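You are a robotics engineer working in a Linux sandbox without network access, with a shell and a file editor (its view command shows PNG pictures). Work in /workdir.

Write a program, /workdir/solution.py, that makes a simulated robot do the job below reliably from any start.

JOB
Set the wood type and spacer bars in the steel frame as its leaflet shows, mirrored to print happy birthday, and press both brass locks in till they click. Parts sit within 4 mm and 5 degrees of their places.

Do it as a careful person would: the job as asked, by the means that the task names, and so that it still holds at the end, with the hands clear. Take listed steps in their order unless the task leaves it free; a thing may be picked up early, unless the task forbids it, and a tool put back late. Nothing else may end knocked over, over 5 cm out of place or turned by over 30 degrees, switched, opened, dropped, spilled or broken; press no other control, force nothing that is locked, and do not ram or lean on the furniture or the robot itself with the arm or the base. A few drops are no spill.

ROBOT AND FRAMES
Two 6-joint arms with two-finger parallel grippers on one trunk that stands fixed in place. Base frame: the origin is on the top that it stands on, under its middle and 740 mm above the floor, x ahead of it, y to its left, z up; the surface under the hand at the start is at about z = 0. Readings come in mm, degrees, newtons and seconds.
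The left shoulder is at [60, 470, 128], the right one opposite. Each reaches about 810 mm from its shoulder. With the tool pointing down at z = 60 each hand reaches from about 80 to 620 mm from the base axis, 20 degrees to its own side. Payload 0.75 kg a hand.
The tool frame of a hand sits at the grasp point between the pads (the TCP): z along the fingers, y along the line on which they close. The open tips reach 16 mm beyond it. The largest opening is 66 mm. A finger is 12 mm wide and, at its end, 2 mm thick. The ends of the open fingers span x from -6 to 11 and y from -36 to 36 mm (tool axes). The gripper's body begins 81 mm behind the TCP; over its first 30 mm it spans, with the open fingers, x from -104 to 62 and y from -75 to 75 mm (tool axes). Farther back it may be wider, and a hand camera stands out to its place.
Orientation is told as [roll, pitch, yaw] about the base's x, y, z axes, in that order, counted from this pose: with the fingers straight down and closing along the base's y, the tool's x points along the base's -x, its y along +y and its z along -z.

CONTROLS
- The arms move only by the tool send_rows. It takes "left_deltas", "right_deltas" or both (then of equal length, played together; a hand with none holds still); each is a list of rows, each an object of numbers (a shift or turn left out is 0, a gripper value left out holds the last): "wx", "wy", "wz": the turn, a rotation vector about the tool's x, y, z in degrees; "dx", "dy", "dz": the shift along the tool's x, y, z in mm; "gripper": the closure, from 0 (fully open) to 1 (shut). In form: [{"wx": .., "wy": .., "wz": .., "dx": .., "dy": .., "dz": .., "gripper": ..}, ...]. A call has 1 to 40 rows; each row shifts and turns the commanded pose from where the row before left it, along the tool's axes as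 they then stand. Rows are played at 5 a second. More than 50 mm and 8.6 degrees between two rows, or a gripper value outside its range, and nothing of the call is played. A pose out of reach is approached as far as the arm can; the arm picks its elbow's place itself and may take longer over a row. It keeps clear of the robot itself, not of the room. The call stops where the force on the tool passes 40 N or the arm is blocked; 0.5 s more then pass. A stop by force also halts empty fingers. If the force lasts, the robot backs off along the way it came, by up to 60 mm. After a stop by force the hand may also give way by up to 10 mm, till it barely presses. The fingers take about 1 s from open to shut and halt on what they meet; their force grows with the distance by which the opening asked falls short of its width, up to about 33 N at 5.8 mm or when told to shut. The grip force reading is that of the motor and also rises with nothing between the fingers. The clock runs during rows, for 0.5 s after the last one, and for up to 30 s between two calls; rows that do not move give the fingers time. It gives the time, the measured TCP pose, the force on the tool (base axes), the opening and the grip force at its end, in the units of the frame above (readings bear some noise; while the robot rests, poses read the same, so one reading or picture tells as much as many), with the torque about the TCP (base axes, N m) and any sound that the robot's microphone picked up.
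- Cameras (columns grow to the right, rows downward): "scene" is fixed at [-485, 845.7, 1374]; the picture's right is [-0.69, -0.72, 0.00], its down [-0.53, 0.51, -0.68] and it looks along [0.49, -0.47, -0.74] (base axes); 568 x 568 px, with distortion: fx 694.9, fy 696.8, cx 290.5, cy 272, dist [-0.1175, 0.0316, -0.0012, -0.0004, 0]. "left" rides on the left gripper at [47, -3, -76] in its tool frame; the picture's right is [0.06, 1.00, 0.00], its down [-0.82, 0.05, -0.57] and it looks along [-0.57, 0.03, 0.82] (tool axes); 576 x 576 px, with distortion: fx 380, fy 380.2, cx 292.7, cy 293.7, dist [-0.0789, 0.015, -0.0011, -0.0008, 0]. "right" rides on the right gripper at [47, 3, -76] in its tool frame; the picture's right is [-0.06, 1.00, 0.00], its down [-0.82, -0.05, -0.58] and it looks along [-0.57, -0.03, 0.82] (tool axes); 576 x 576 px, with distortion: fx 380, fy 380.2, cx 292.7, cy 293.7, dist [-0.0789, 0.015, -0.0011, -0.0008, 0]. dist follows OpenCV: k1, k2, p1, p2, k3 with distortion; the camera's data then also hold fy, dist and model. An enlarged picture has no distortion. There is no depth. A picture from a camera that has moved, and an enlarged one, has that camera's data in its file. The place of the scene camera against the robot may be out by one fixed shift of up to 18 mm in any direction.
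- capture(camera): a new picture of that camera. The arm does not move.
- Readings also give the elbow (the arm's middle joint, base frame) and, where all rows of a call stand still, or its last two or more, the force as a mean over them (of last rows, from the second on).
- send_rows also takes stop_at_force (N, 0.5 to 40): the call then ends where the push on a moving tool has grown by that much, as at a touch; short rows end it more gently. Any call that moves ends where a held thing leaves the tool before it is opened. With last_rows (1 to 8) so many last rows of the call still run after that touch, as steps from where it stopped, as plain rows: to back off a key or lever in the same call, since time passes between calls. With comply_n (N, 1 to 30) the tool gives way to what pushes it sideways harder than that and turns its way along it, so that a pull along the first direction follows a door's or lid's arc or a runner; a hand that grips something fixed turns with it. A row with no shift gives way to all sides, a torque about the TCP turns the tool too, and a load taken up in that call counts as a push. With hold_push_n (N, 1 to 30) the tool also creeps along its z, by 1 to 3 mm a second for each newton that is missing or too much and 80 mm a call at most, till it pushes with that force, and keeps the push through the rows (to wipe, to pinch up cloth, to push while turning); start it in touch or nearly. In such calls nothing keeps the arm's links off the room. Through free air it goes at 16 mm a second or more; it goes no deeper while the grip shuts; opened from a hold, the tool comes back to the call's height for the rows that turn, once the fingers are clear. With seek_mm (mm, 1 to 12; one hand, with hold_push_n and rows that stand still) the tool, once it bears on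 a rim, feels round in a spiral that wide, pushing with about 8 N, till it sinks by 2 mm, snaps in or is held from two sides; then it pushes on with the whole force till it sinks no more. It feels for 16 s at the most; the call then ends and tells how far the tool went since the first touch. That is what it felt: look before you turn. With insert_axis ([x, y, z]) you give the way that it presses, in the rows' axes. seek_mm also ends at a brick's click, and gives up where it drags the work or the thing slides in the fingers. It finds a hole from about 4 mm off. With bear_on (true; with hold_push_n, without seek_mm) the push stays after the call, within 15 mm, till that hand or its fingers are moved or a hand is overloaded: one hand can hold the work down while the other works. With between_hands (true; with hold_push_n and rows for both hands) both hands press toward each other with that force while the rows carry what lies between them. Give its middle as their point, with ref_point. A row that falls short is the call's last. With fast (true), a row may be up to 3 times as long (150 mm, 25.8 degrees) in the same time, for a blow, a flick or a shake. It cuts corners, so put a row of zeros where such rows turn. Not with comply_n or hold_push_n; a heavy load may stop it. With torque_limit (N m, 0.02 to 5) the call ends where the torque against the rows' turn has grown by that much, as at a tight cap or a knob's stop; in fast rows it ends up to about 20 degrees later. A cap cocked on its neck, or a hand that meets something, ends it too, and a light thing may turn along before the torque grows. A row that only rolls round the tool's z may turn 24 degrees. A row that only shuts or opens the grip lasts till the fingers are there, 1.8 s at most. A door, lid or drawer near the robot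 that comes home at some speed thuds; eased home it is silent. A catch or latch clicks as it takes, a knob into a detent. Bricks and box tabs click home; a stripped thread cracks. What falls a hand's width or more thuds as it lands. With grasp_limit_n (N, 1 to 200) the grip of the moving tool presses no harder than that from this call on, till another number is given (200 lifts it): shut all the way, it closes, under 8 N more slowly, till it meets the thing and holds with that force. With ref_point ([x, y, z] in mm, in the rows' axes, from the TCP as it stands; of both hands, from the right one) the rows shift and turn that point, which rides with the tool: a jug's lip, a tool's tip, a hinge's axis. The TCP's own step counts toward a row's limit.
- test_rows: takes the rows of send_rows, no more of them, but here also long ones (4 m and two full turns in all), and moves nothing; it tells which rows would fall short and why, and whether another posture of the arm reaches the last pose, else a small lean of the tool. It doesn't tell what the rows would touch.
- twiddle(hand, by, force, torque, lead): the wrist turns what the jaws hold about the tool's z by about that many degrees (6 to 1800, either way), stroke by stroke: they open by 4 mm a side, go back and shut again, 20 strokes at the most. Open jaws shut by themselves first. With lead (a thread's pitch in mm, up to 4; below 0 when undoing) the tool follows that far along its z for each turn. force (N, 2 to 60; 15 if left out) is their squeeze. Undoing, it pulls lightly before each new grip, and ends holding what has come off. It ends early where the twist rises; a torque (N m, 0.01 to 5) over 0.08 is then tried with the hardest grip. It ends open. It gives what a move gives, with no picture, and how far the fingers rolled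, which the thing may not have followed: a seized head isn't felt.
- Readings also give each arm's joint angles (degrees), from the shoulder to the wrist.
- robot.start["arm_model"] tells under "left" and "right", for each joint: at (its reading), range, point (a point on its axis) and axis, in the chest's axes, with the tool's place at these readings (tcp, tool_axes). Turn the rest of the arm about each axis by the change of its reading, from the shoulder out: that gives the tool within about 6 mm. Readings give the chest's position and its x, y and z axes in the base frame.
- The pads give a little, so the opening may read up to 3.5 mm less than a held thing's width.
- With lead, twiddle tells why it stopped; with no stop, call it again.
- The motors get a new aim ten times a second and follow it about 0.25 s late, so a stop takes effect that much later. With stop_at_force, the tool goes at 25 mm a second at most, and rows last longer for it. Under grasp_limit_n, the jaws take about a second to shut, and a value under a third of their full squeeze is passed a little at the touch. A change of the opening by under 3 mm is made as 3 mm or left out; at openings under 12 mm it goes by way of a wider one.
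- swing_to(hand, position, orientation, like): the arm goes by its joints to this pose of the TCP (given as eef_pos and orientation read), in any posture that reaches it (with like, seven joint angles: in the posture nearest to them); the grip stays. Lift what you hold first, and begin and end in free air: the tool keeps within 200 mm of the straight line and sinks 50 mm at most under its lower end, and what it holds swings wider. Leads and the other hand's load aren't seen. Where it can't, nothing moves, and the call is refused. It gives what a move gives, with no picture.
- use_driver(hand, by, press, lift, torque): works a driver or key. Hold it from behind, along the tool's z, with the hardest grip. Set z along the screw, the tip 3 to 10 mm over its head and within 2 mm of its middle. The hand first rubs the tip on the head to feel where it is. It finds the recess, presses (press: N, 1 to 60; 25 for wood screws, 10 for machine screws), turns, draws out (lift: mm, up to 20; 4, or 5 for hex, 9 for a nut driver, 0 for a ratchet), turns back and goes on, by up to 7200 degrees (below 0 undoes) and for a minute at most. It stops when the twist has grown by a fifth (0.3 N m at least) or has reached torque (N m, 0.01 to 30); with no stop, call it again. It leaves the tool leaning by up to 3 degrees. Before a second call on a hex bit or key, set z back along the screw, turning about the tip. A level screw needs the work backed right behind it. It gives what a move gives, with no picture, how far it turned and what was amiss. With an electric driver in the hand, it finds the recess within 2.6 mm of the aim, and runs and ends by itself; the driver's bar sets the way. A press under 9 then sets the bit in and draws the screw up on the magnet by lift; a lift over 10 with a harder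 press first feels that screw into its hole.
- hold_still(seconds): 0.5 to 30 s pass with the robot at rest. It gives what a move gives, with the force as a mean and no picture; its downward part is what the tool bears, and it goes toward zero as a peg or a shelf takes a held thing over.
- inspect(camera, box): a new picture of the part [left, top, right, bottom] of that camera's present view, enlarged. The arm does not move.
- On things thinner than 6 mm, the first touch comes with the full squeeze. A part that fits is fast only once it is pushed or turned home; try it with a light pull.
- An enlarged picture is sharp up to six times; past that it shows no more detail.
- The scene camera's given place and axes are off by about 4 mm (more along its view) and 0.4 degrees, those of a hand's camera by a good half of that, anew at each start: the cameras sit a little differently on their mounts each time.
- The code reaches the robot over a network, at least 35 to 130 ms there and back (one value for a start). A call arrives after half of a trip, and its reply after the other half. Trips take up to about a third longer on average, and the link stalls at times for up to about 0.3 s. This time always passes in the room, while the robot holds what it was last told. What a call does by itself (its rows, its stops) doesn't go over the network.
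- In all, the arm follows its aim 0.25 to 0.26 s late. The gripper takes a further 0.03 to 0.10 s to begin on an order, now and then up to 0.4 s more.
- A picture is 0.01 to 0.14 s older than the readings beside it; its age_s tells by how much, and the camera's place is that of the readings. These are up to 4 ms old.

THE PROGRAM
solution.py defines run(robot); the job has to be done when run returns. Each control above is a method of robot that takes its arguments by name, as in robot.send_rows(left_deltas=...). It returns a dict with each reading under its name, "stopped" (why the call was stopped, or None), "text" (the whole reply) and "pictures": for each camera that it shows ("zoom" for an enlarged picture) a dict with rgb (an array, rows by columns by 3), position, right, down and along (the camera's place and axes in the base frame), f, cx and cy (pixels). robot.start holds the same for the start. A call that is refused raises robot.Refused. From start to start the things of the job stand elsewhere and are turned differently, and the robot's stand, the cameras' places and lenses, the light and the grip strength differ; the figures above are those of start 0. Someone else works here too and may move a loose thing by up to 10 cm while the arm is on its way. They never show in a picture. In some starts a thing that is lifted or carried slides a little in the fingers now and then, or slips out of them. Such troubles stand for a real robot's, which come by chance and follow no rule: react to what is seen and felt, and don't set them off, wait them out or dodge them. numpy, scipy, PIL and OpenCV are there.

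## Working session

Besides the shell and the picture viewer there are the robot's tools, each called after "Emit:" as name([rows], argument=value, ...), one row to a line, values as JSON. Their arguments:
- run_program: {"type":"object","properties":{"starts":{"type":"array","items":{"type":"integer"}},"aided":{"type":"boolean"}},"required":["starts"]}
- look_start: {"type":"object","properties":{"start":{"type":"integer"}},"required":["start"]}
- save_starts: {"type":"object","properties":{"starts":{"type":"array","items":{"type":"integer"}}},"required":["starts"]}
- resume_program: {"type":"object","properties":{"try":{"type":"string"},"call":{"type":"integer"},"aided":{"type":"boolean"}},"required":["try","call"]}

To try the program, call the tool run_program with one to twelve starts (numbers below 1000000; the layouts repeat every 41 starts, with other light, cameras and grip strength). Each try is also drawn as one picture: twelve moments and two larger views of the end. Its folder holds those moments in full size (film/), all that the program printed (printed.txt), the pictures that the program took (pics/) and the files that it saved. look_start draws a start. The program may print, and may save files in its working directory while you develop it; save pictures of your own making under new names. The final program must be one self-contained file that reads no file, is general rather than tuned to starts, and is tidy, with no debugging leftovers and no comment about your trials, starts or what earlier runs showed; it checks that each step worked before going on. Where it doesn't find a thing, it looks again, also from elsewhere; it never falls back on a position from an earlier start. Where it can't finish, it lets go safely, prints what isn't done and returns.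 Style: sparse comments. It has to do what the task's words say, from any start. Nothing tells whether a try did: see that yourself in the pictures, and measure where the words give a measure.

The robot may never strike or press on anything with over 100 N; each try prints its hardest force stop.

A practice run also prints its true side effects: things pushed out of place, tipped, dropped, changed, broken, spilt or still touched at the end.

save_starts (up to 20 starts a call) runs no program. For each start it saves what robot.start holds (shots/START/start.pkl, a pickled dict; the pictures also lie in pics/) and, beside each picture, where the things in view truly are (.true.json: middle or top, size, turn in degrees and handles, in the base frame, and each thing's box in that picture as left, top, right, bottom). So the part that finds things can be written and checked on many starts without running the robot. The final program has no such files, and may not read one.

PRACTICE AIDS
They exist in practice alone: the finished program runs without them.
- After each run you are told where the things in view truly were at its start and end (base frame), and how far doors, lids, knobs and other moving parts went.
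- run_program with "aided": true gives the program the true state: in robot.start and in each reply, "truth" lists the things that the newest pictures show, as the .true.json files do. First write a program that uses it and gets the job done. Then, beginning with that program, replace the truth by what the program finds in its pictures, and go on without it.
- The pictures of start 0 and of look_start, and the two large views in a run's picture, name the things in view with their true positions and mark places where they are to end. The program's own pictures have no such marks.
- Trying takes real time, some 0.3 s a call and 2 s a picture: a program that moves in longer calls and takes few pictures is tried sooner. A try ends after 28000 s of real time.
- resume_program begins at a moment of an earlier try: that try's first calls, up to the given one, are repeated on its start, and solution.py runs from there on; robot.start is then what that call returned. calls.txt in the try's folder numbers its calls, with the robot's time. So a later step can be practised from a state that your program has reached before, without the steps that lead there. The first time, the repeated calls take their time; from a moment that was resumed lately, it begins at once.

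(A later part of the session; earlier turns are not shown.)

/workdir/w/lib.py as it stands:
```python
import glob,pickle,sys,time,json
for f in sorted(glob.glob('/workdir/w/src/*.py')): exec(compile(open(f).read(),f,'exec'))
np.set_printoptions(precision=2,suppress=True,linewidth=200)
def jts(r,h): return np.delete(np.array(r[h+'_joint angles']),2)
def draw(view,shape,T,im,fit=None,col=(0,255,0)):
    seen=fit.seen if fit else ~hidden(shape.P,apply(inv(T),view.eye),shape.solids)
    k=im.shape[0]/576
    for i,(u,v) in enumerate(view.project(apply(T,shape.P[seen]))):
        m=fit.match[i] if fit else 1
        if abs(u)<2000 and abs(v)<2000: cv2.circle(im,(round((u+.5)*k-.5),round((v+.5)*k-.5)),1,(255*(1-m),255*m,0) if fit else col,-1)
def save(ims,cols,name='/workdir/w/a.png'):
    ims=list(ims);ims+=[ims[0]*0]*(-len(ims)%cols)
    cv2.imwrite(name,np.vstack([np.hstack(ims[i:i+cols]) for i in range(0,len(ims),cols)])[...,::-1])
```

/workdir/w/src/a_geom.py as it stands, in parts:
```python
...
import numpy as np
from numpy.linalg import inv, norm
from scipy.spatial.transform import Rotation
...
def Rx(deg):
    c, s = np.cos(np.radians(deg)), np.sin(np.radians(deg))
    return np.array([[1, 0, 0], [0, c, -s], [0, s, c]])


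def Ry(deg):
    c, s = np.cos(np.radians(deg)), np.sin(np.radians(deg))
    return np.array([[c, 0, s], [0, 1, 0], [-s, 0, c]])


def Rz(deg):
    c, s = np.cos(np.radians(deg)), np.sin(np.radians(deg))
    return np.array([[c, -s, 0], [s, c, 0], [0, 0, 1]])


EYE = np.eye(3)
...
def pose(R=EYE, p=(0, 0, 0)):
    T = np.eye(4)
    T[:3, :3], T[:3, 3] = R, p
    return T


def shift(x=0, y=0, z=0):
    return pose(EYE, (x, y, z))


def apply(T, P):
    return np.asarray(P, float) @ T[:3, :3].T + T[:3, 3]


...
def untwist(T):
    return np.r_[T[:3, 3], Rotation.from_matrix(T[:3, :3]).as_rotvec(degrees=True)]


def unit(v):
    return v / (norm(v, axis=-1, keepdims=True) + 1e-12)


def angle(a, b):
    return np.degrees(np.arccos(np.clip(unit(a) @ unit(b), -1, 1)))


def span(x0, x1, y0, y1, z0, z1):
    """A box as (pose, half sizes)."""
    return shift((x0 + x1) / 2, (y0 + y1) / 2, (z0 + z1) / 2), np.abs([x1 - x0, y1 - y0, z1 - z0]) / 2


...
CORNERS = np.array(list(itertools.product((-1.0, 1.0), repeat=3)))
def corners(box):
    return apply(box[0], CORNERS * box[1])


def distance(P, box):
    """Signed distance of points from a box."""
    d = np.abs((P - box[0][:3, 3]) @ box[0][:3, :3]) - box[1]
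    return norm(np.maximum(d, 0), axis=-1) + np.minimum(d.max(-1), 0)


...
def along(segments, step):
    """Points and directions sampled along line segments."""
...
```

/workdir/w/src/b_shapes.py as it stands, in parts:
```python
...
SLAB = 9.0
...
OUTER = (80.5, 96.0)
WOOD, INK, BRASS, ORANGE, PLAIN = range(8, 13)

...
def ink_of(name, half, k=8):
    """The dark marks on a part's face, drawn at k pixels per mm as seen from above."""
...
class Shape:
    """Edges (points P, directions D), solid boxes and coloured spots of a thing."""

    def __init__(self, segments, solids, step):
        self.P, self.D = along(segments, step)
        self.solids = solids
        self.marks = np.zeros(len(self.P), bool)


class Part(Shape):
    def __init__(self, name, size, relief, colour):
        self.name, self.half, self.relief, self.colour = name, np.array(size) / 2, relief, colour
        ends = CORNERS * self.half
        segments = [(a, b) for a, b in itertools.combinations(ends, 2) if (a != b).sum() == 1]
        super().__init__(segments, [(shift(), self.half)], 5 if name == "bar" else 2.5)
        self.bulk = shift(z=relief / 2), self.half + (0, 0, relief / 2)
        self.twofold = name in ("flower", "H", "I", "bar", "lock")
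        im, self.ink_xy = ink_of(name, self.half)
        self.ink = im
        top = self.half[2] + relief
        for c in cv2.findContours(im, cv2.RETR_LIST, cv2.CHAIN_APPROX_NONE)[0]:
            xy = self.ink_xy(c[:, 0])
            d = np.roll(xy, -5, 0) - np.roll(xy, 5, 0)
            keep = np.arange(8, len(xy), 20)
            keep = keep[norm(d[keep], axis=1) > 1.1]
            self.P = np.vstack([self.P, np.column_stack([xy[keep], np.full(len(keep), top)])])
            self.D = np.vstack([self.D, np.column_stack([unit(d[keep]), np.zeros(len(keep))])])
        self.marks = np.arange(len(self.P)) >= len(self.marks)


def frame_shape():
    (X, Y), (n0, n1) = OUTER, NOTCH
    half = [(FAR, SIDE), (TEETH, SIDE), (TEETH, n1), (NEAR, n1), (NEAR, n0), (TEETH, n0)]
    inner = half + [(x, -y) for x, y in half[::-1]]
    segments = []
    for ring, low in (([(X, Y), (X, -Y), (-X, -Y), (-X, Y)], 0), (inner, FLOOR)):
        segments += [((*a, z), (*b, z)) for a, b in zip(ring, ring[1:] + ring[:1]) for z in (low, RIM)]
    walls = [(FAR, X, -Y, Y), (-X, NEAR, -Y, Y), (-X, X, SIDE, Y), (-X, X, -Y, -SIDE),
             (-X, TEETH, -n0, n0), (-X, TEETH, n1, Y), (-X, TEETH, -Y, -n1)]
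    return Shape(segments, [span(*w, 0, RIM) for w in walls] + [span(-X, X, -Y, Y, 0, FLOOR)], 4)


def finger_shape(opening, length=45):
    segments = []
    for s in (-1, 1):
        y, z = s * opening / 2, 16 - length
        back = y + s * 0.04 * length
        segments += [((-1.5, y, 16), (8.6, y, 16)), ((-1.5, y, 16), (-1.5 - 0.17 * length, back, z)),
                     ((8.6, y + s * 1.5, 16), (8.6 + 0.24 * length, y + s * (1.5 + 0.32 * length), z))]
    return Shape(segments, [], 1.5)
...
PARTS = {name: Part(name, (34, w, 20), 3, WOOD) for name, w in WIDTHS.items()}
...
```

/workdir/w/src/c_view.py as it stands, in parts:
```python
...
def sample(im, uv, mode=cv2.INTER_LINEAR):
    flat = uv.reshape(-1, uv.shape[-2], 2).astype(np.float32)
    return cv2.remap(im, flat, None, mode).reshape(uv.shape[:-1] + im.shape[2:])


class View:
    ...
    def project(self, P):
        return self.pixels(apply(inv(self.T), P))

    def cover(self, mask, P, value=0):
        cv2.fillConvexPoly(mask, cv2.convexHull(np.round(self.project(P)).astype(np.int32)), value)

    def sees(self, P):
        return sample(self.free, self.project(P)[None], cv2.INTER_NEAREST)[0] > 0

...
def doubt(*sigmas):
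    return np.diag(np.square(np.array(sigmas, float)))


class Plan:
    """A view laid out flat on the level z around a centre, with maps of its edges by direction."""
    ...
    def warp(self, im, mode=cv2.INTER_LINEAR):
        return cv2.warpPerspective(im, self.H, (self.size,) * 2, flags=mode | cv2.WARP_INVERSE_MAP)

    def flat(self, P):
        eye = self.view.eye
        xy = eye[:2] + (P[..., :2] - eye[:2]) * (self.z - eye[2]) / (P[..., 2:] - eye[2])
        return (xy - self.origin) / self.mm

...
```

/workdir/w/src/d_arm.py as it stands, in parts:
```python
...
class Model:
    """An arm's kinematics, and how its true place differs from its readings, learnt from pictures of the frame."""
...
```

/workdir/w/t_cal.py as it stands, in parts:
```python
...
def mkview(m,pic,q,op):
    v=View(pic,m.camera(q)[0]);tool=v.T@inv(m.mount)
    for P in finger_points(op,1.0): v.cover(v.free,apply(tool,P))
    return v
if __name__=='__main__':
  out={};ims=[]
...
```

```bash
cd /workdir/w; sed -i 's/FAR, SIDE, TEETH, NEAR, NOTCH = .*/FAR, SIDE, TEETH, NEAR, NOTCH = 66.7, 82.0, -54.7, -68.8, (17.0, 63.0)/; s/^OUTER = .*/OUTER = (80.6, 96.0)/' src/b_shapes.py
cat > data.py <<'E'
from lib import *
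from t_cal import mkview
STARTS=(0,1,3,5,9,11,13,18,22,23,30,33)
def load(s):
    cal=pickle.load(open('/workdir/w/cal.pkl','rb'))
    D=pickle.load(open(f'/workdir/runs/010_start{s}/log.pkl','rb'));st=D['start']
    c=np.array([t for t in st['truth'] if 'frame' in t['name']][0]['centre'],float);F=shift(c[0],c[1],SLAB);V=[]
    for e in D['log']:
        h=e['h'];m=Model(1 if h=='left' else -1);m.x,m.mount,m.cov,m.sightings=cal[s,h]
        v=mkview(m,e['pic'],jts(e['r'],h),66);v.tag=e['tag'];v.truth=e['truth'];v.h=h;V.append(v)
    return F,V
E
cat > t_col.py <<'E'
from data import *
ims=[]
for s in STARTS:
    F,V=load(s);acc=np.zeros((241,241,3));best=np.zeros((241,241))-9
    acc=np.zeros((521,521,3),np.uint8);best=np.zeros((521,521))-1e9
    for v in V:
        if v.tag!='survey':continue
        p=Plan(v,(F[0,3],F[1,3]),SLAB,520,2.);xy=np.dstack(np.meshgrid(*[np.arange(521)*2.]*2))+p.origin
        w=-norm(xy-v.eye[:2],axis=2)-1e9*(p.free==0)-2e9*((np.dstack([xy,xy[...,:1]*0])-v.eye)@v.T[:3,2]<0)
        acc[w>best]=p.warp(v.rgb)[w>best];best=np.maximum(best,w)
    im=np.ascontiguousarray(acc[:,70:410].transpose(1,0,2)[::-1,::-1]);cv2.putText(im,str(s),(5,20),0,.7,(0,255,255),2);ims.append(im)
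save(ims,3)
E
python3 t_col.py; python3 - <<'E'
import json
print(json.load(open('/workdir/shots/0/pics/000_scene.true.json'))['things'][:3])
E
```

```text
[{'name': 'steel type frame', 'centre': [325.0, 0.0, 17.0], 'size': [192.0, 161.0, 15.0], 'yaw': -90.0, 'tilt': 0, 'foot_top_z': [9.0, 24.0], 'box': [284, 252, 366, 328]}, {'name': 'flower block', 'centre': [470.0, -24.0, 21.0], 'size': [28.0, 34.0, 23.0], 'yaw': 157.0, 'tilt': 0, 'foot_top_z': [9.0, 32.0], 'box': [281, 247, 294, 261]}, {'name': 'letter h block', 'centre': [214.0, -128.0, 21.0], 'size': [22.0, 34.0, 23.0], 'yaw': -82.0, 'tilt': 0, 'foot_top_z': [9.0, 32.0], 'box': [375, 277, 392, 293]}]
```

View /workdir/w/a.png

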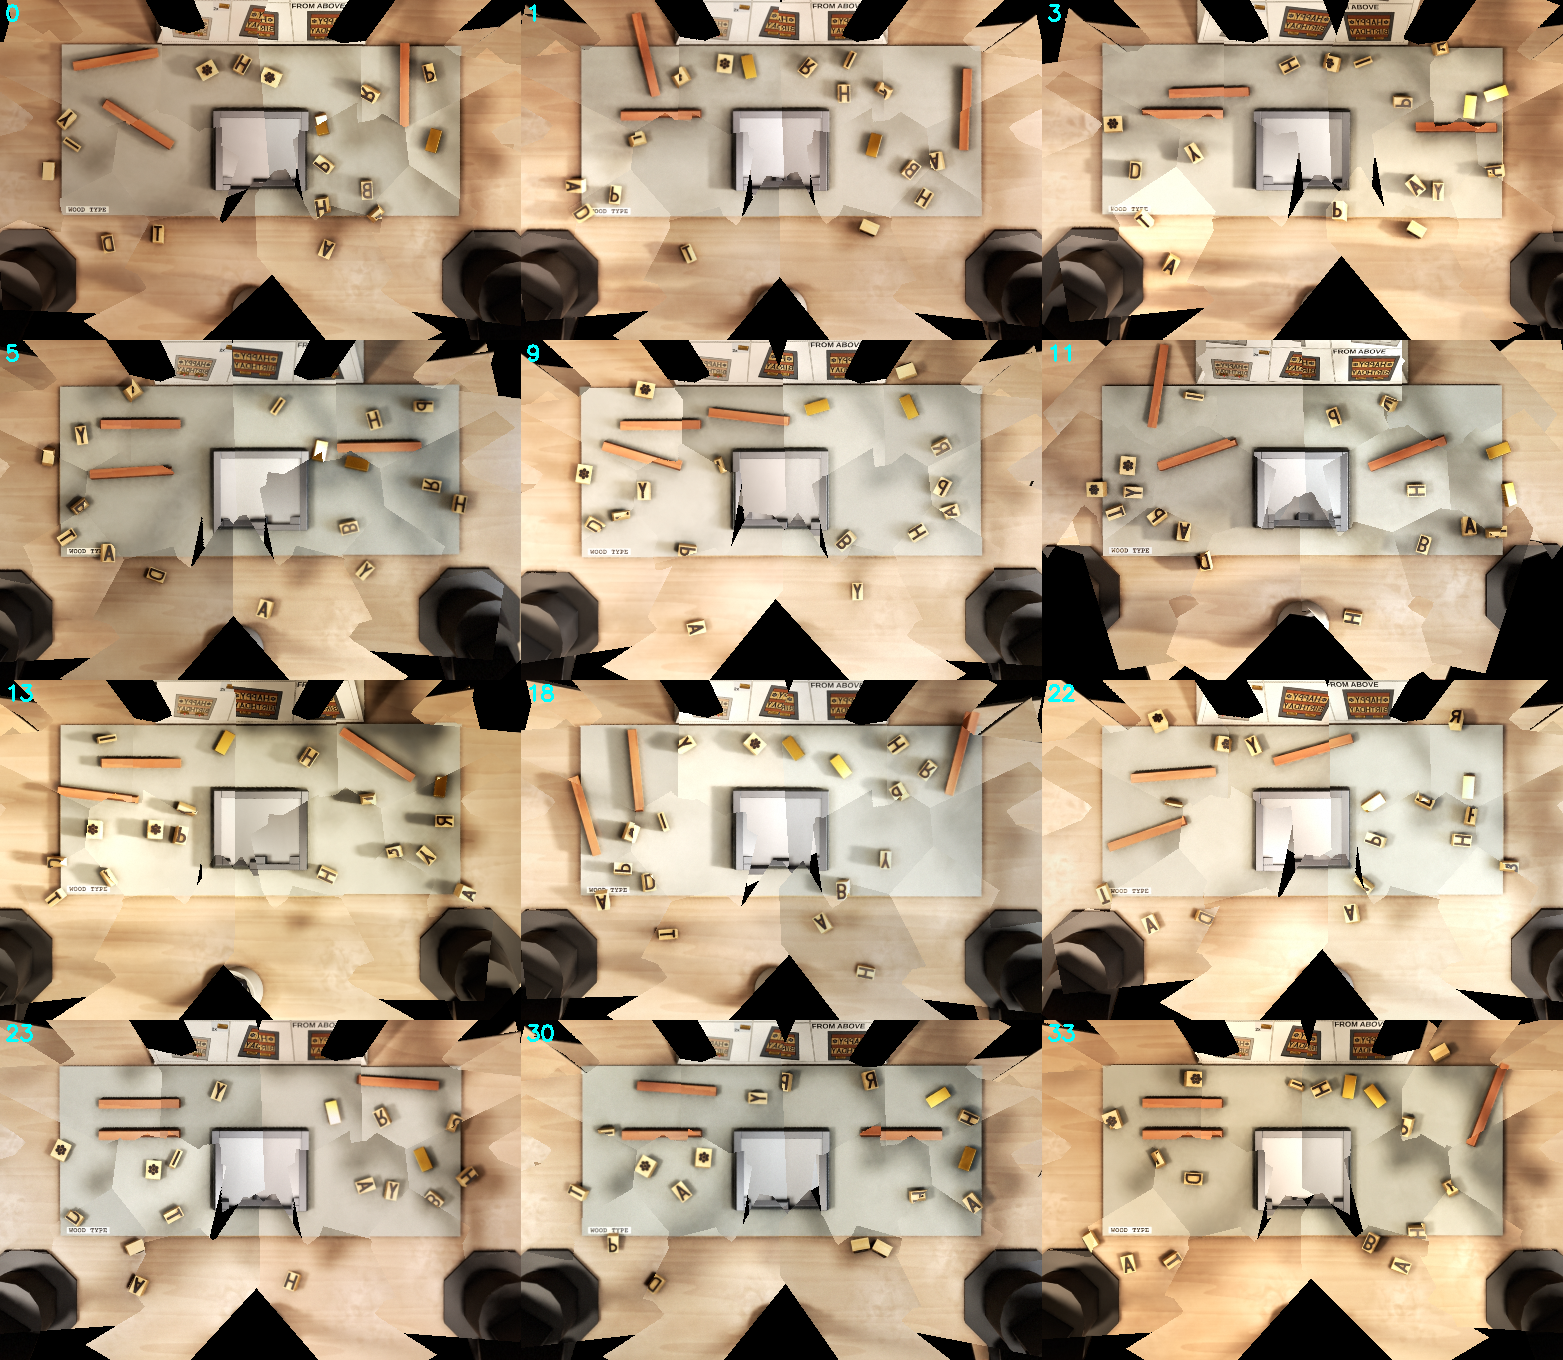

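```bash
cd /workdir/w; cat > t_col2.py <<'E'
from data import *
ims=[]
for s,k in((3,7),(3,8),(22,8),(33,20),(13,19),(23,18)):
    F,V=load(s);v=V[k];p=Plan(v,v.eye[:2]+v.T[:2,2]*100,SLAB+10,200,1.)
    rgb=p.warp(v.rgb);L=cv2.GaussianBlur(np.log(rgb.astype(np.float32)+10),(0,0),1)
    a=L[...,0]-L[...,1];b=L[...,1]-L[...,2]
    ims.append([rgb]+[cv2.applyColorMap(np.clip(x*255,0,255).astype(np.uint8),cv2.COLORMAP_TURBO)[...,::-1] for x in((b-1.2*a+.2)/.7,a/.8+.1)])
save([x for pair in ims for x in pair],6)
im=cv2.imread('a.png');cv2.imwrite('a.png',cv2.resize(im,None,fx=.8,fy=.8,interpolation=cv2.INTER_AREA))
E
python3 t_col2.py
```

```text
(no output)
```

View /workdir/w/a.png

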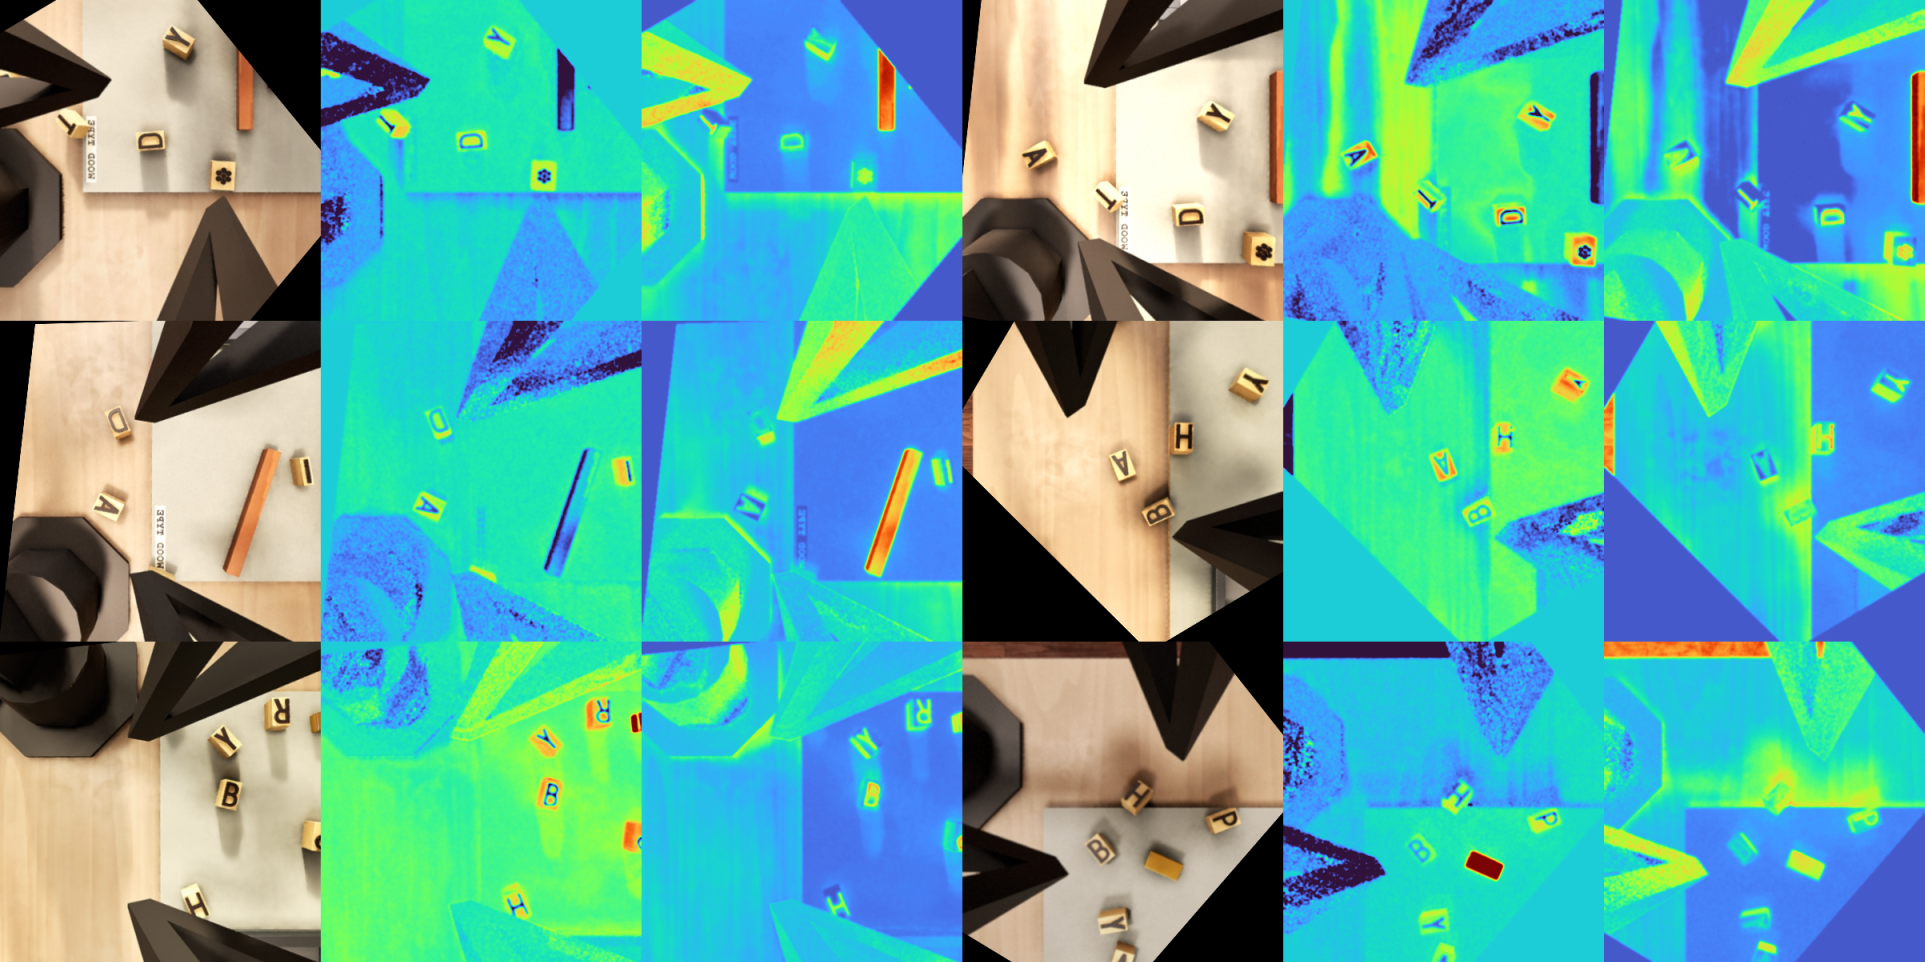

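```bash
cd /workdir/w; python3 - <<'E'
import re
s=open('src/b_shapes.py').read()
a=s.index('class Part(Shape):');b=s.index('def frame_shape')
s=s[:a]+'''class Part(Shape):
    def __init__(self, name, size, relief, colour):
        self.name, self.half, self.relief = name, np.array(size) / 2, relief
        self.kind = name if name in ("bar", "lock") else "block"
        self.twofold = name in ("flower", "H", "I", "bar", "lock")
        self.bulk = shift(z=relief / 2), self.half + (0, 0, relief / 2)
        ends = CORNERS * self.half
        segments = [(a, b) for a, b in itertools.combinations(ends, 2) if (a != b).sum() == 1]
        super().__init__(segments, [(shift(), self.half)], 4 if name == "bar" else 2)
        self.rim = along(segments, 8 if name == "bar" else 4)
        self.body = len(self.P)
        ink, to_mm = ink_of(name, self.half)
        top = self.half[2] + relief
        for c in cv2.findContours(ink, cv2.RETR_LIST, cv2.CHAIN_APPROX_NONE)[0]:
            xy = to_mm(c[:, 0])
            d = np.roll(xy, -5, 0) - np.roll(xy, 5, 0)
            keep = [i for i in range(8, len(xy), 20) if norm(d[i]) > 1.1]
            self.P = np.vstack([self.P, np.column_stack([xy[keep], np.full(len(keep), top)])])
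            self.D = np.vstack([self.D, np.column_stack([unit(d[keep]), np.zeros(len(keep))])])
        spots = []
        for axis, s in itertools.product(range(3), (-1, 1)):
            if (axis, s) == (2, 1) and ink.any():
                continue
            grids = [np.linspace(-h + 2.5, h - 2.5, max(2, round(h / 4))) for h in self.half]
            grids[axis] = [s * self.half[axis]]
            face = list(itertools.product(*grids))
            spots += [(*p, *(s * EYE[axis]), 4 * self.half.prod() / self.half[axis] / len(face), colour) for p in face]
        for area, z, kind, least in ((ink, top, INK, 9), (1 - ink, top - relief / 3, colour, 11)) if ink.any() else ():
            depth = cv2.distanceTransform(np.pad(area, 1), cv2.DIST_L2, 3)[1:-1, 1:-1]
            found = []
            while depth.max() >= min(least, 1.2 * 8 * relief + 1):
                v, u = np.unravel_index(depth.argmax(), depth.shape)
                found.append(to_mm(np.array([u, v])))
                cv2.circle(depth, (int(u), int(v)), 30, 0, -1)
            spots += [(*p, z, 0, 0, 1, area.sum() / 64 / len(found), kind) for p in found]
        self.spots = np.array(spots)

    def drop(self, R):
        """How far the part reaches below its origin when turned by R."""
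        return -corners((pose(R) @ self.bulk[0], self.bulk[1]))[:, 2].min()


'''+s[b:]
s=s.replace('''        self.marks = np.zeros(len(self.P), bool)
''','').replace('"""Edges (points P, directions D), solid boxes and coloured spots of a thing."""','"""A thing\'s edges (points P, directions D) and its solid boxes."""').replace("WOOD, INK, BRASS, ORANGE, PLAIN = range(8, 13)","WOOD, INK, BRASS, ORANGE = range(8, 12)")
open('src/b_shapes.py','w').write(s)
E
cat > src/c_wfind.py <<'E'


RESTS = dict(up=EYE, side=Rx(90), other_side=Rx(-90), end=Ry(90), other_end=Ry(-90), down=Rx(180))


class Thing:
    def __init__(self, part, T, score=0.0, lead=0.0):
        self.part, self.T, self.score, self.lead = part, T, score, lead

    @property
    def p(self):
        return self.T[:3, 3]

    @property
    def box(self):
        return self.T @ self.part.bulk[0], self.part.bulk[1]

    @property
    def upright(self):
        return self.T[2, 2] > 0.75

    def like(self, other):
        """Whether the two would be handled alike."""
        same_way = angle(self.T[:3, 2], other.T[:3, 2]) < 40 or self.part.kind == "bar"
        if not (self.upright or other.upright):
            return same_way and self.part.kind == other.part.kind
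        turned = self.T[:3, 0] @ other.T[:3, 0]
        return same_way and self.part is other.part and (abs(turned) if self.part.twofold else turned) > 0.8


def step(x, low, high):
    return np.clip((x - low) / (high - low), 0, 1)


class Finder(Plan):
    """Finds parts in a view by trying their edges, ink and colours at all likely poses."""

    def __init__(self, view, centre, reach, rests_at):
        super().__init__(view, centre, SLAB + 14, reach, 1.0)
        self.rests_at = rests_at
        L = cv2.GaussianBlur(np.log(self.warp(view.rgb).astype(np.float32) + 10), (0, 0), 0.8)
        red, yellow = L[..., 0] - L[..., 1], 2.2 * L[..., 1] - L[..., 2] - 1.2 * L[..., 0]
        usual = np.median(yellow[self.free > 0]) if self.free.any() else 0.0
        yellow = yellow - usual
        grey = L[..., :2].mean(2)
        dark = np.tanh(cv2.morphologyEx(grey, cv2.MORPH_BLACKHAT, np.ones((11, 11), np.uint8)) / 0.3)
        brass = step(yellow, 0.3, 0.55)
        glare = step(L[..., 1], 5.45, 5.53)
        self.orange = step(red - 0.6 * yellow, 0.33, 0.5) * step(L[..., 0], 4.0, 4.4) * self.free
        dull = 1 - step(L[..., 0], 3.6, 4.3)
        wood = 0.6 * step(yellow, 0, 0.12) - 0.2 - 0.8 * dark - brass - self.orange - dull
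        colours = [wood, 2 * dark - 0.7, 1.2 * brass + 0.4 * glare * (1 - brass) - 0.4 - dull, 1.2 * self.orange - 0.6]
        busy = [cv2.blur(m, (31, 31)) for m in self.maps]
        self.busy = cv2.GaussianBlur(np.max([np.minimum(busy[k], busy[k + 4]) for k in range(4)], 0), (0, 0), 4)
        self.maps = (np.array([m - 0.3 for m in self.maps] + colours) * self.free).astype(np.float32)

    def probes(self, part, T):
        """For poses T of a part: where to look in which map, and with what weight."""
        R, p = T[:, :3, :3].transpose(0, 2, 1), T[:, None, :3, 3]
        eye = (self.view.eye - p) @ T[:, :3, :3]
        P, D = part.rim
        seen = ((np.abs(P) > part.half - 0.01) & (np.sign(P) * eye > np.abs(P))).any(2)
        uv, k = self.edges(P @ R + p, D @ R)
        length = np.sqrt(1 - (unit(eye - P) * D).sum(2) ** 2) * 8 * part.half.sum() / len(P)
        S = part.spots
        area = np.maximum((unit(eye - S[:, :3]) * S[:, 3:6]).sum(2), 0) * S[:, 6] * 0.2
        kind = np.broadcast_to(S[:, 7].astype(int), area.shape)
        return np.hstack([uv, self.flat(S[:, :3] @ R + p)]), np.hstack([k, kind]), np.hstack([seen * length, area])

    def scan(self, part, T, reach, stride):
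        """The best level shift of each pose, with its score."""
        uv, k, w = self.probes(part, T)
        order = np.argsort(w == 0, axis=1, kind="stable")[:, :(w > 0).sum(1).max()]
        pick = np.arange(len(T))[:, None], order
        uv, k, w = np.round(uv[pick]).astype(int) - reach, k[pick], w[pick].astype(np.float32)
        w *= ((uv >= 0) & (uv < self.size - 2 * reach)).all(2)
        uv = np.clip(uv, 0, self.size - 2 * reach - 1)
        windows = sliding_window_view(self.maps, (2 * reach + 1,) * 2, (1, 2))[..., ::stride, ::stride]
        n = windows.shape[-1]
        score = (w[:, None] @ windows[k, uv[..., 1], uv[..., 0]].reshape(*k.shape, -1))[:, 0]
        best, T = score.argmax(1), T.copy()
        T[:, :2, 3] += np.column_stack([best % n, best // n]) * stride - reach
        return score.max(1), T

    def settle(self, part, T, others, loose):
        """Fits a part to the edges and scores it."""
        A = np.kron(np.eye(2), T[:3, :3].T)
        cov = A @ doubt(3, 3, 1.5 + loose / 3, loose, loose, 5) @ A.T
        k = self.view.f / norm(self.view.eye - T[:3, 3])
        fit = self.view.fit(part, T, cov, (1.5 * k, k, max(1, 0.6 * k), max(0.8, 0.4 * k)), others)
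        uv, k, w = self.probes(part, fit.T[None])
        colour = [sample(self.maps[c], uv[:, k[0] == c])[0] @ w[0, k[0] == c] for c in set(k[0]) if c >= WOOD]
        body = fit.seen[:part.body].sum()
        edges = (fit.match[:body] - 0.35).sum() * 8 * part.half.sum() / part.body + (fit.match[body:] - 0.35).sum()
        off = untwist(inv(T) @ fit.T)
        thing = Thing(part, fit.T, edges + sum(colour) - off @ inv(cov) @ off)
        thing.whole = self.view.sees(apply(fit.T, part.P[:part.body])).mean()
        return thing

    def identify(self, uv, any_rest=False, others=()):
        """The best explanation of what lies near a point of the plan."""
        xy = self.origin + uv
        tries = []
        for lean, ground, loose in self.rests_at(xy):
            for part in PARTS.values():
                if part.kind == "bar":
                    continue
                rests = ["up"]
                if part.kind == "lock" or part.name in ("I", "H", "flower") and loose < 2:
                    rests += ["side", "end", "down"] if any_rest else ["side"]
                T = []
                for rest in rests:
                    z = ground + part.drop(RESTS[rest])
                    yaws = range(0, 180 if part.twofold and rest in ("up", "down") else 360, 12)
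                    T += [pose(lean @ Rz(yaw) @ RESTS[rest], (*xy, z)) for yaw in yaws]
                score, T = self.scan(part, np.array(T), 12, 2)
                tries += [(score[i], part, T[i], loose) for i in np.argsort(-score)[:4]]
        tries.sort(key=lambda t: -t[0])
        if tries[0][0] < 25:
            return None
        closer = []
        for _, part, T, loose in tries[:24]:
            turns = np.array([pose(Rz(a) @ T[:3, :3], T[:3, 3]) for a in (-6, -3, 0, 3, 6)])
            score, turns = self.scan(part, turns, 3, 1)
            closer.append((score.max(), part, turns[score.argmax()], loose))
        closer.sort(key=lambda t: -t[0])
        return self.best([self.settle(part, T, others, loose) for _, part, T, loose in closer[:7]])

    @staticmethod
    def best(things):
        best = max(things, key=lambda t: t.score)
        best.lead = best.score - max([t.score for t in things if not best.like(t)] + [0.6 * best.score])
        return best

    def bars(self, others=()):
        bar, out = PARTS["bar"], []
        n, labels = cv2.connectedComponents(cv2.morphologyEx((self.orange > 0.5).astype(np.uint8), cv2.MORPH_OPEN, np.ones((5, 5))))
        for label in range(1, n):
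            uv = np.argwhere(labels == label)[:, ::-1]
            if len(uv) < 700:
                continue
            axis = np.linalg.eigh(np.cov(uv.T))[1][:, 1]
            mid = self.origin + uv.mean(0)
            if np.ptp(uv @ axis[::-1] * 1) > 400 or any(distance(np.r_[mid, t.p[2]], t.box) < 5 for t in out):
                continue
            tries = []
            for ground in {g for _, g, loose in self.rests_at(mid) if loose < 2}:
                yaw = np.degrees(np.arctan2(-axis[0], axis[1]))
                T = [pose(Rz(yaw + a), (*mid, ground + bar.half[2])) @ shift(y=s)
                     for a in (-6, -3, 0, 3, 6) for s in range(-66, 67, 12)]
                score, T = self.scan(bar, np.array(T), 6, 2)
                thing = self.settle(bar, T[score.argmax()], others, 3.0)
                tries.append(thing)
            out.append(self.best(tries))
        return [t for t in out if t.score > 150]

    def erase(self, thing):
        hull = cv2.convexHull(np.round(self.flat(corners(thing.box))).astype(np.int32))
        mask = cv2.fillConvexPoly(np.zeros((self.size,) * 2, np.uint8), hull, 1)
        self.maps[:, cv2.erode(mask, np.ones((5, 5))) > 0] = -0.1
        self.busy[cv2.dilate(mask, np.ones((17, 17))) > 0] = 0

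    def everything(self, known=(), any_rest=False):
        for thing in known:
            self.erase(thing)
        found = self.bars()
        for thing in found:
            self.erase(thing)
        while self.busy.max() > 0.02:
            v, u = np.unravel_index(self.busy.argmax(), self.busy.shape)
            thing = self.identify(np.array([u, v]), any_rest)
            cv2.circle(self.busy, (int(u), int(v)), 14, 0, -1)
            if thing and thing.score > 40:
                found.append(thing)
                self.erase(thing)
        return found
E
sed -i 's/^from numpy.linalg import inv, norm/from numpy.lib.stride_tricks import sliding_window_view\nfrom numpy.linalg import inv, norm/' src/a_geom.py
cat > t_find.py <<'E'
from data import *
def rests(F):
    x0,x1,y0,y1=F[0,3]-130,F[0,3]+210,F[1,3]-400,F[1,3]+400
    def f(xy):
        out=np.array([x0-xy[0],xy[0]-x1,y0-xy[1],xy[1]-y1]);d=out.max();r=[]
        if d<14:r.append((EYE,SLAB,1.))
        if d>0:r.append((EYE,0.,1.))
        if -12<d<28:
            for k in np.flatnonzero(out>-12): r.append(((Ry(-22),Ry(22),Rx(22),Rx(-22))[k],5.5,5.))
        return r
    return f
def mask(v,F):
    v.cover(v.free,apply(F,corners(span(-83,83,-99,99,0,16))))
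    x=F[0,3]+210
    def cov(P):
        # clip to the front of the camera
        P=np.array(P,float);Q=np.vstack([a+(b-a)*t for a in P for b in P for t in np.linspace(0,1,6)]);Q=Q[(Q-v.eye)@v.T[:3,2]>20]
        if len(Q)>2:v.cover(v.free,Q)
    cov([(x+dx+z*.27,F[1,3]+y,z) for dx in(0,150) for y in(-215,215) for z in(0,320)])
    for c,r,z in(((60,470),105,12),((60,-470),105,12),((60,470),75,150),((60,-470),75,150),((0,0),65,12),((0,0),35,250)):
        cov([(c[0]+r*np.cos(a),c[1]+r*np.sin(a),h) for a in np.arange(8)*np.pi/4+np.pi/8 for h in(0,z)])
if __name__=='__main__':
  ims=[]
  for s in map(int,sys.argv[1:]):
    F,V=load(s)
    for v in V:
        if v.tag!='survey':continue
        t0=time.time();mask(v,F);f=Finder(v,v.eye[:2],260,rests(F));found=f.everything();im=v.rgb.copy();im[v.free==0]//=2
        for t in found:
            draw(v,t.part,t.T,im);u=v.project(t.p).astype(int)
            cv2.putText(im,f'{t.part.name[:3]}{"" if t.upright else "_"} {t.score:.0f}/{t.lead:.0f}',(u[0]-30,u[1]-25),0,.5,(0,0,255),2)
        print('%.1f'%(time.time()-t0),end=' ');ims.append(im[:430])
  save(ims,3)
E
python3 t_find.py 22
```

```text
7.1 16.6 16.9 11.1 14.0 13.8 12.5 17.1 17.9 12.7 20.4 15.7 
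```

View /workdir/w/a.png

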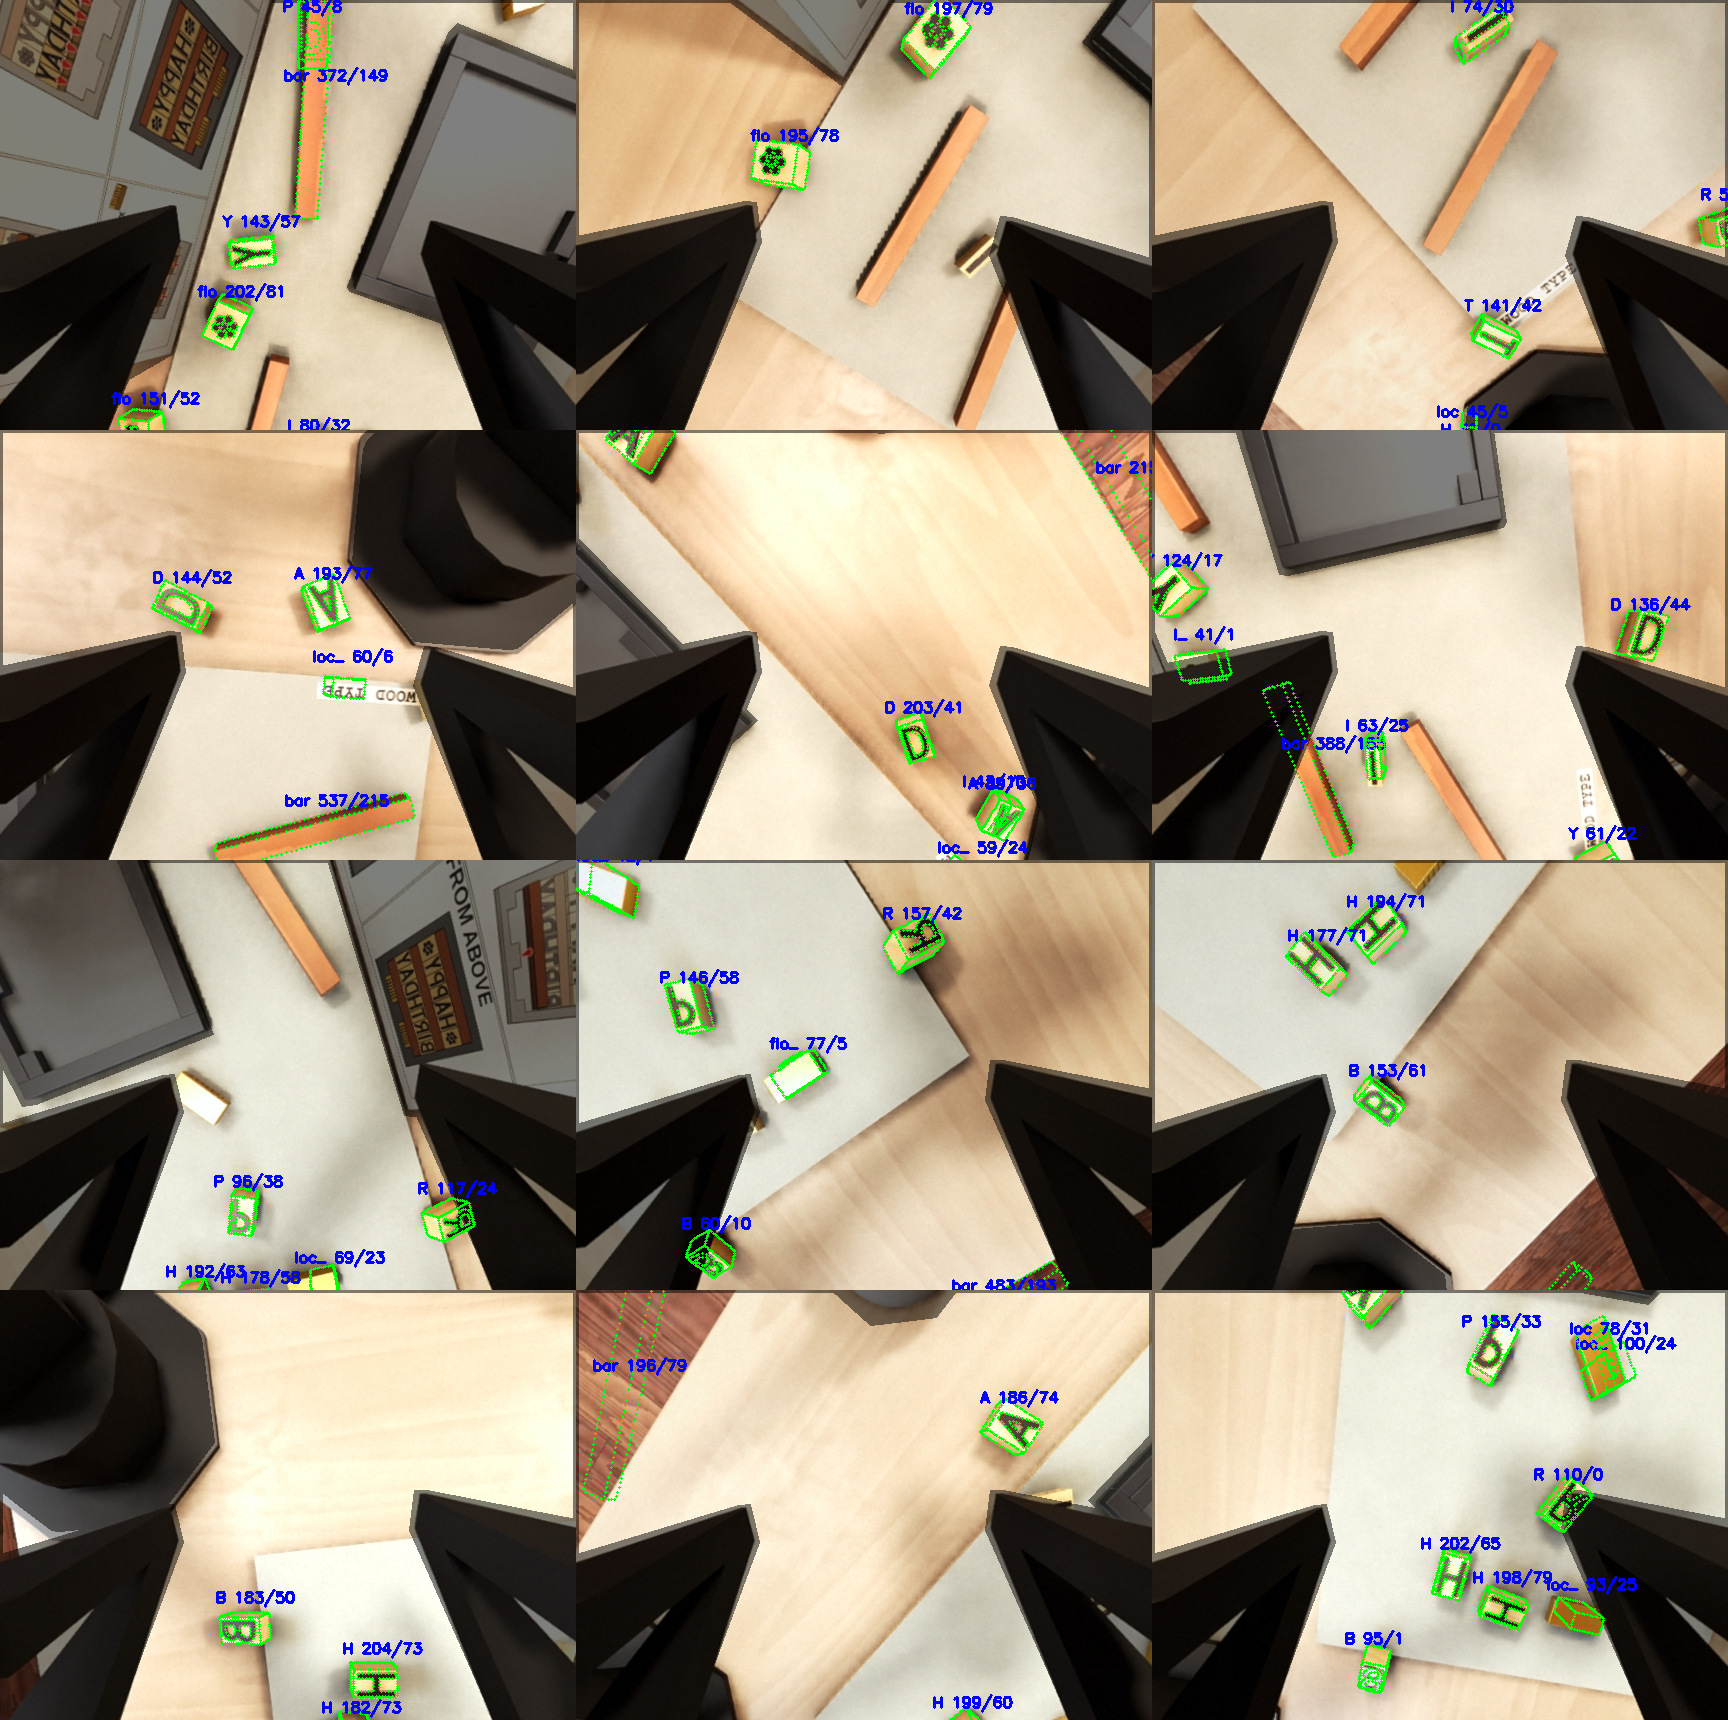

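```bash
cd /workdir/w; cat > t_prof.py <<'E'
from t_find import *
import cProfile,pstats
F,V=load(22);v=V[8];mask(v,F)
pr=cProfile.Profile();pr.enable()
f=Finder(v,v.eye[:2],260,rests(F));b=f.busy.copy();found=f.everything()
pr.disable();pstats.Stats(pr).sort_stats('cumtime').print_stats(14)
ims=[]
for s,k in((22,8),(22,16),(30,8),(3,19)):
    F,V=load(s);v=V[k];mask(v,F);f=Finder(v,v.eye[:2],260,rests(F))
    ims+=[f.warp(v.rgb),cv2.applyColorMap(np.clip(f.busy*255/.1,0,255).astype(np.uint8),cv2.COLORMAP_TURBO)[...,::-1]]
save(ims,4)
E
python3 t_prof.py | cut -c1-150 | tail -22
```

```text
         2450294 function calls in 16.021 seconds

   Ordered by: cumulative time
   List reduced from 248 to 14 due to restriction <14>

   ncalls  tottime  percall  cumtime  percall filename:lineno(function)
        1    0.020    0.020   15.885   15.885 /workdir/w/src/c_wfind.py:163(everything)
      330    1.006    0.003   15.758    0.048 /workdir/w/src/c_wfind.py:100(identify)
     5096    4.992    0.001   11.785    0.002 /workdir/w/src/c_wfind.py:70(scan)
     5217    1.659    0.000    5.216    0.001 /workdir/w/src/c_wfind.py:57(probes)
    69127    1.602    0.000    1.602    0.000 {method 'reduce' of 'numpy.ufunc' objects}
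    15657    1.222    0.000    1.232    0.000 /workdir/w/src/c_view.py:118(flat)
     5217    0.271    0.000    1.191    0.000 /workdir/w/src/c_view.py:123(edges)
   161820    0.860    0.000    1.125    0.000 /workdir/w/src/a_geom.py:26(Rz)
    11160    0.210    0.000    0.844    0.000 /workdir/w/src/a_geom.py:61(unit)
   168598    0.292    0.000    0.803    0.000 /workdir/w/src/a_geom.py:35(pose)
      121    0.018    0.000    0.713    0.006 /workdir/w/src/c_wfind.py:85(settle)
      121    0.090    0.001    0.584    0.005 /workdir/w/src/c_view.py:61(fit)
```

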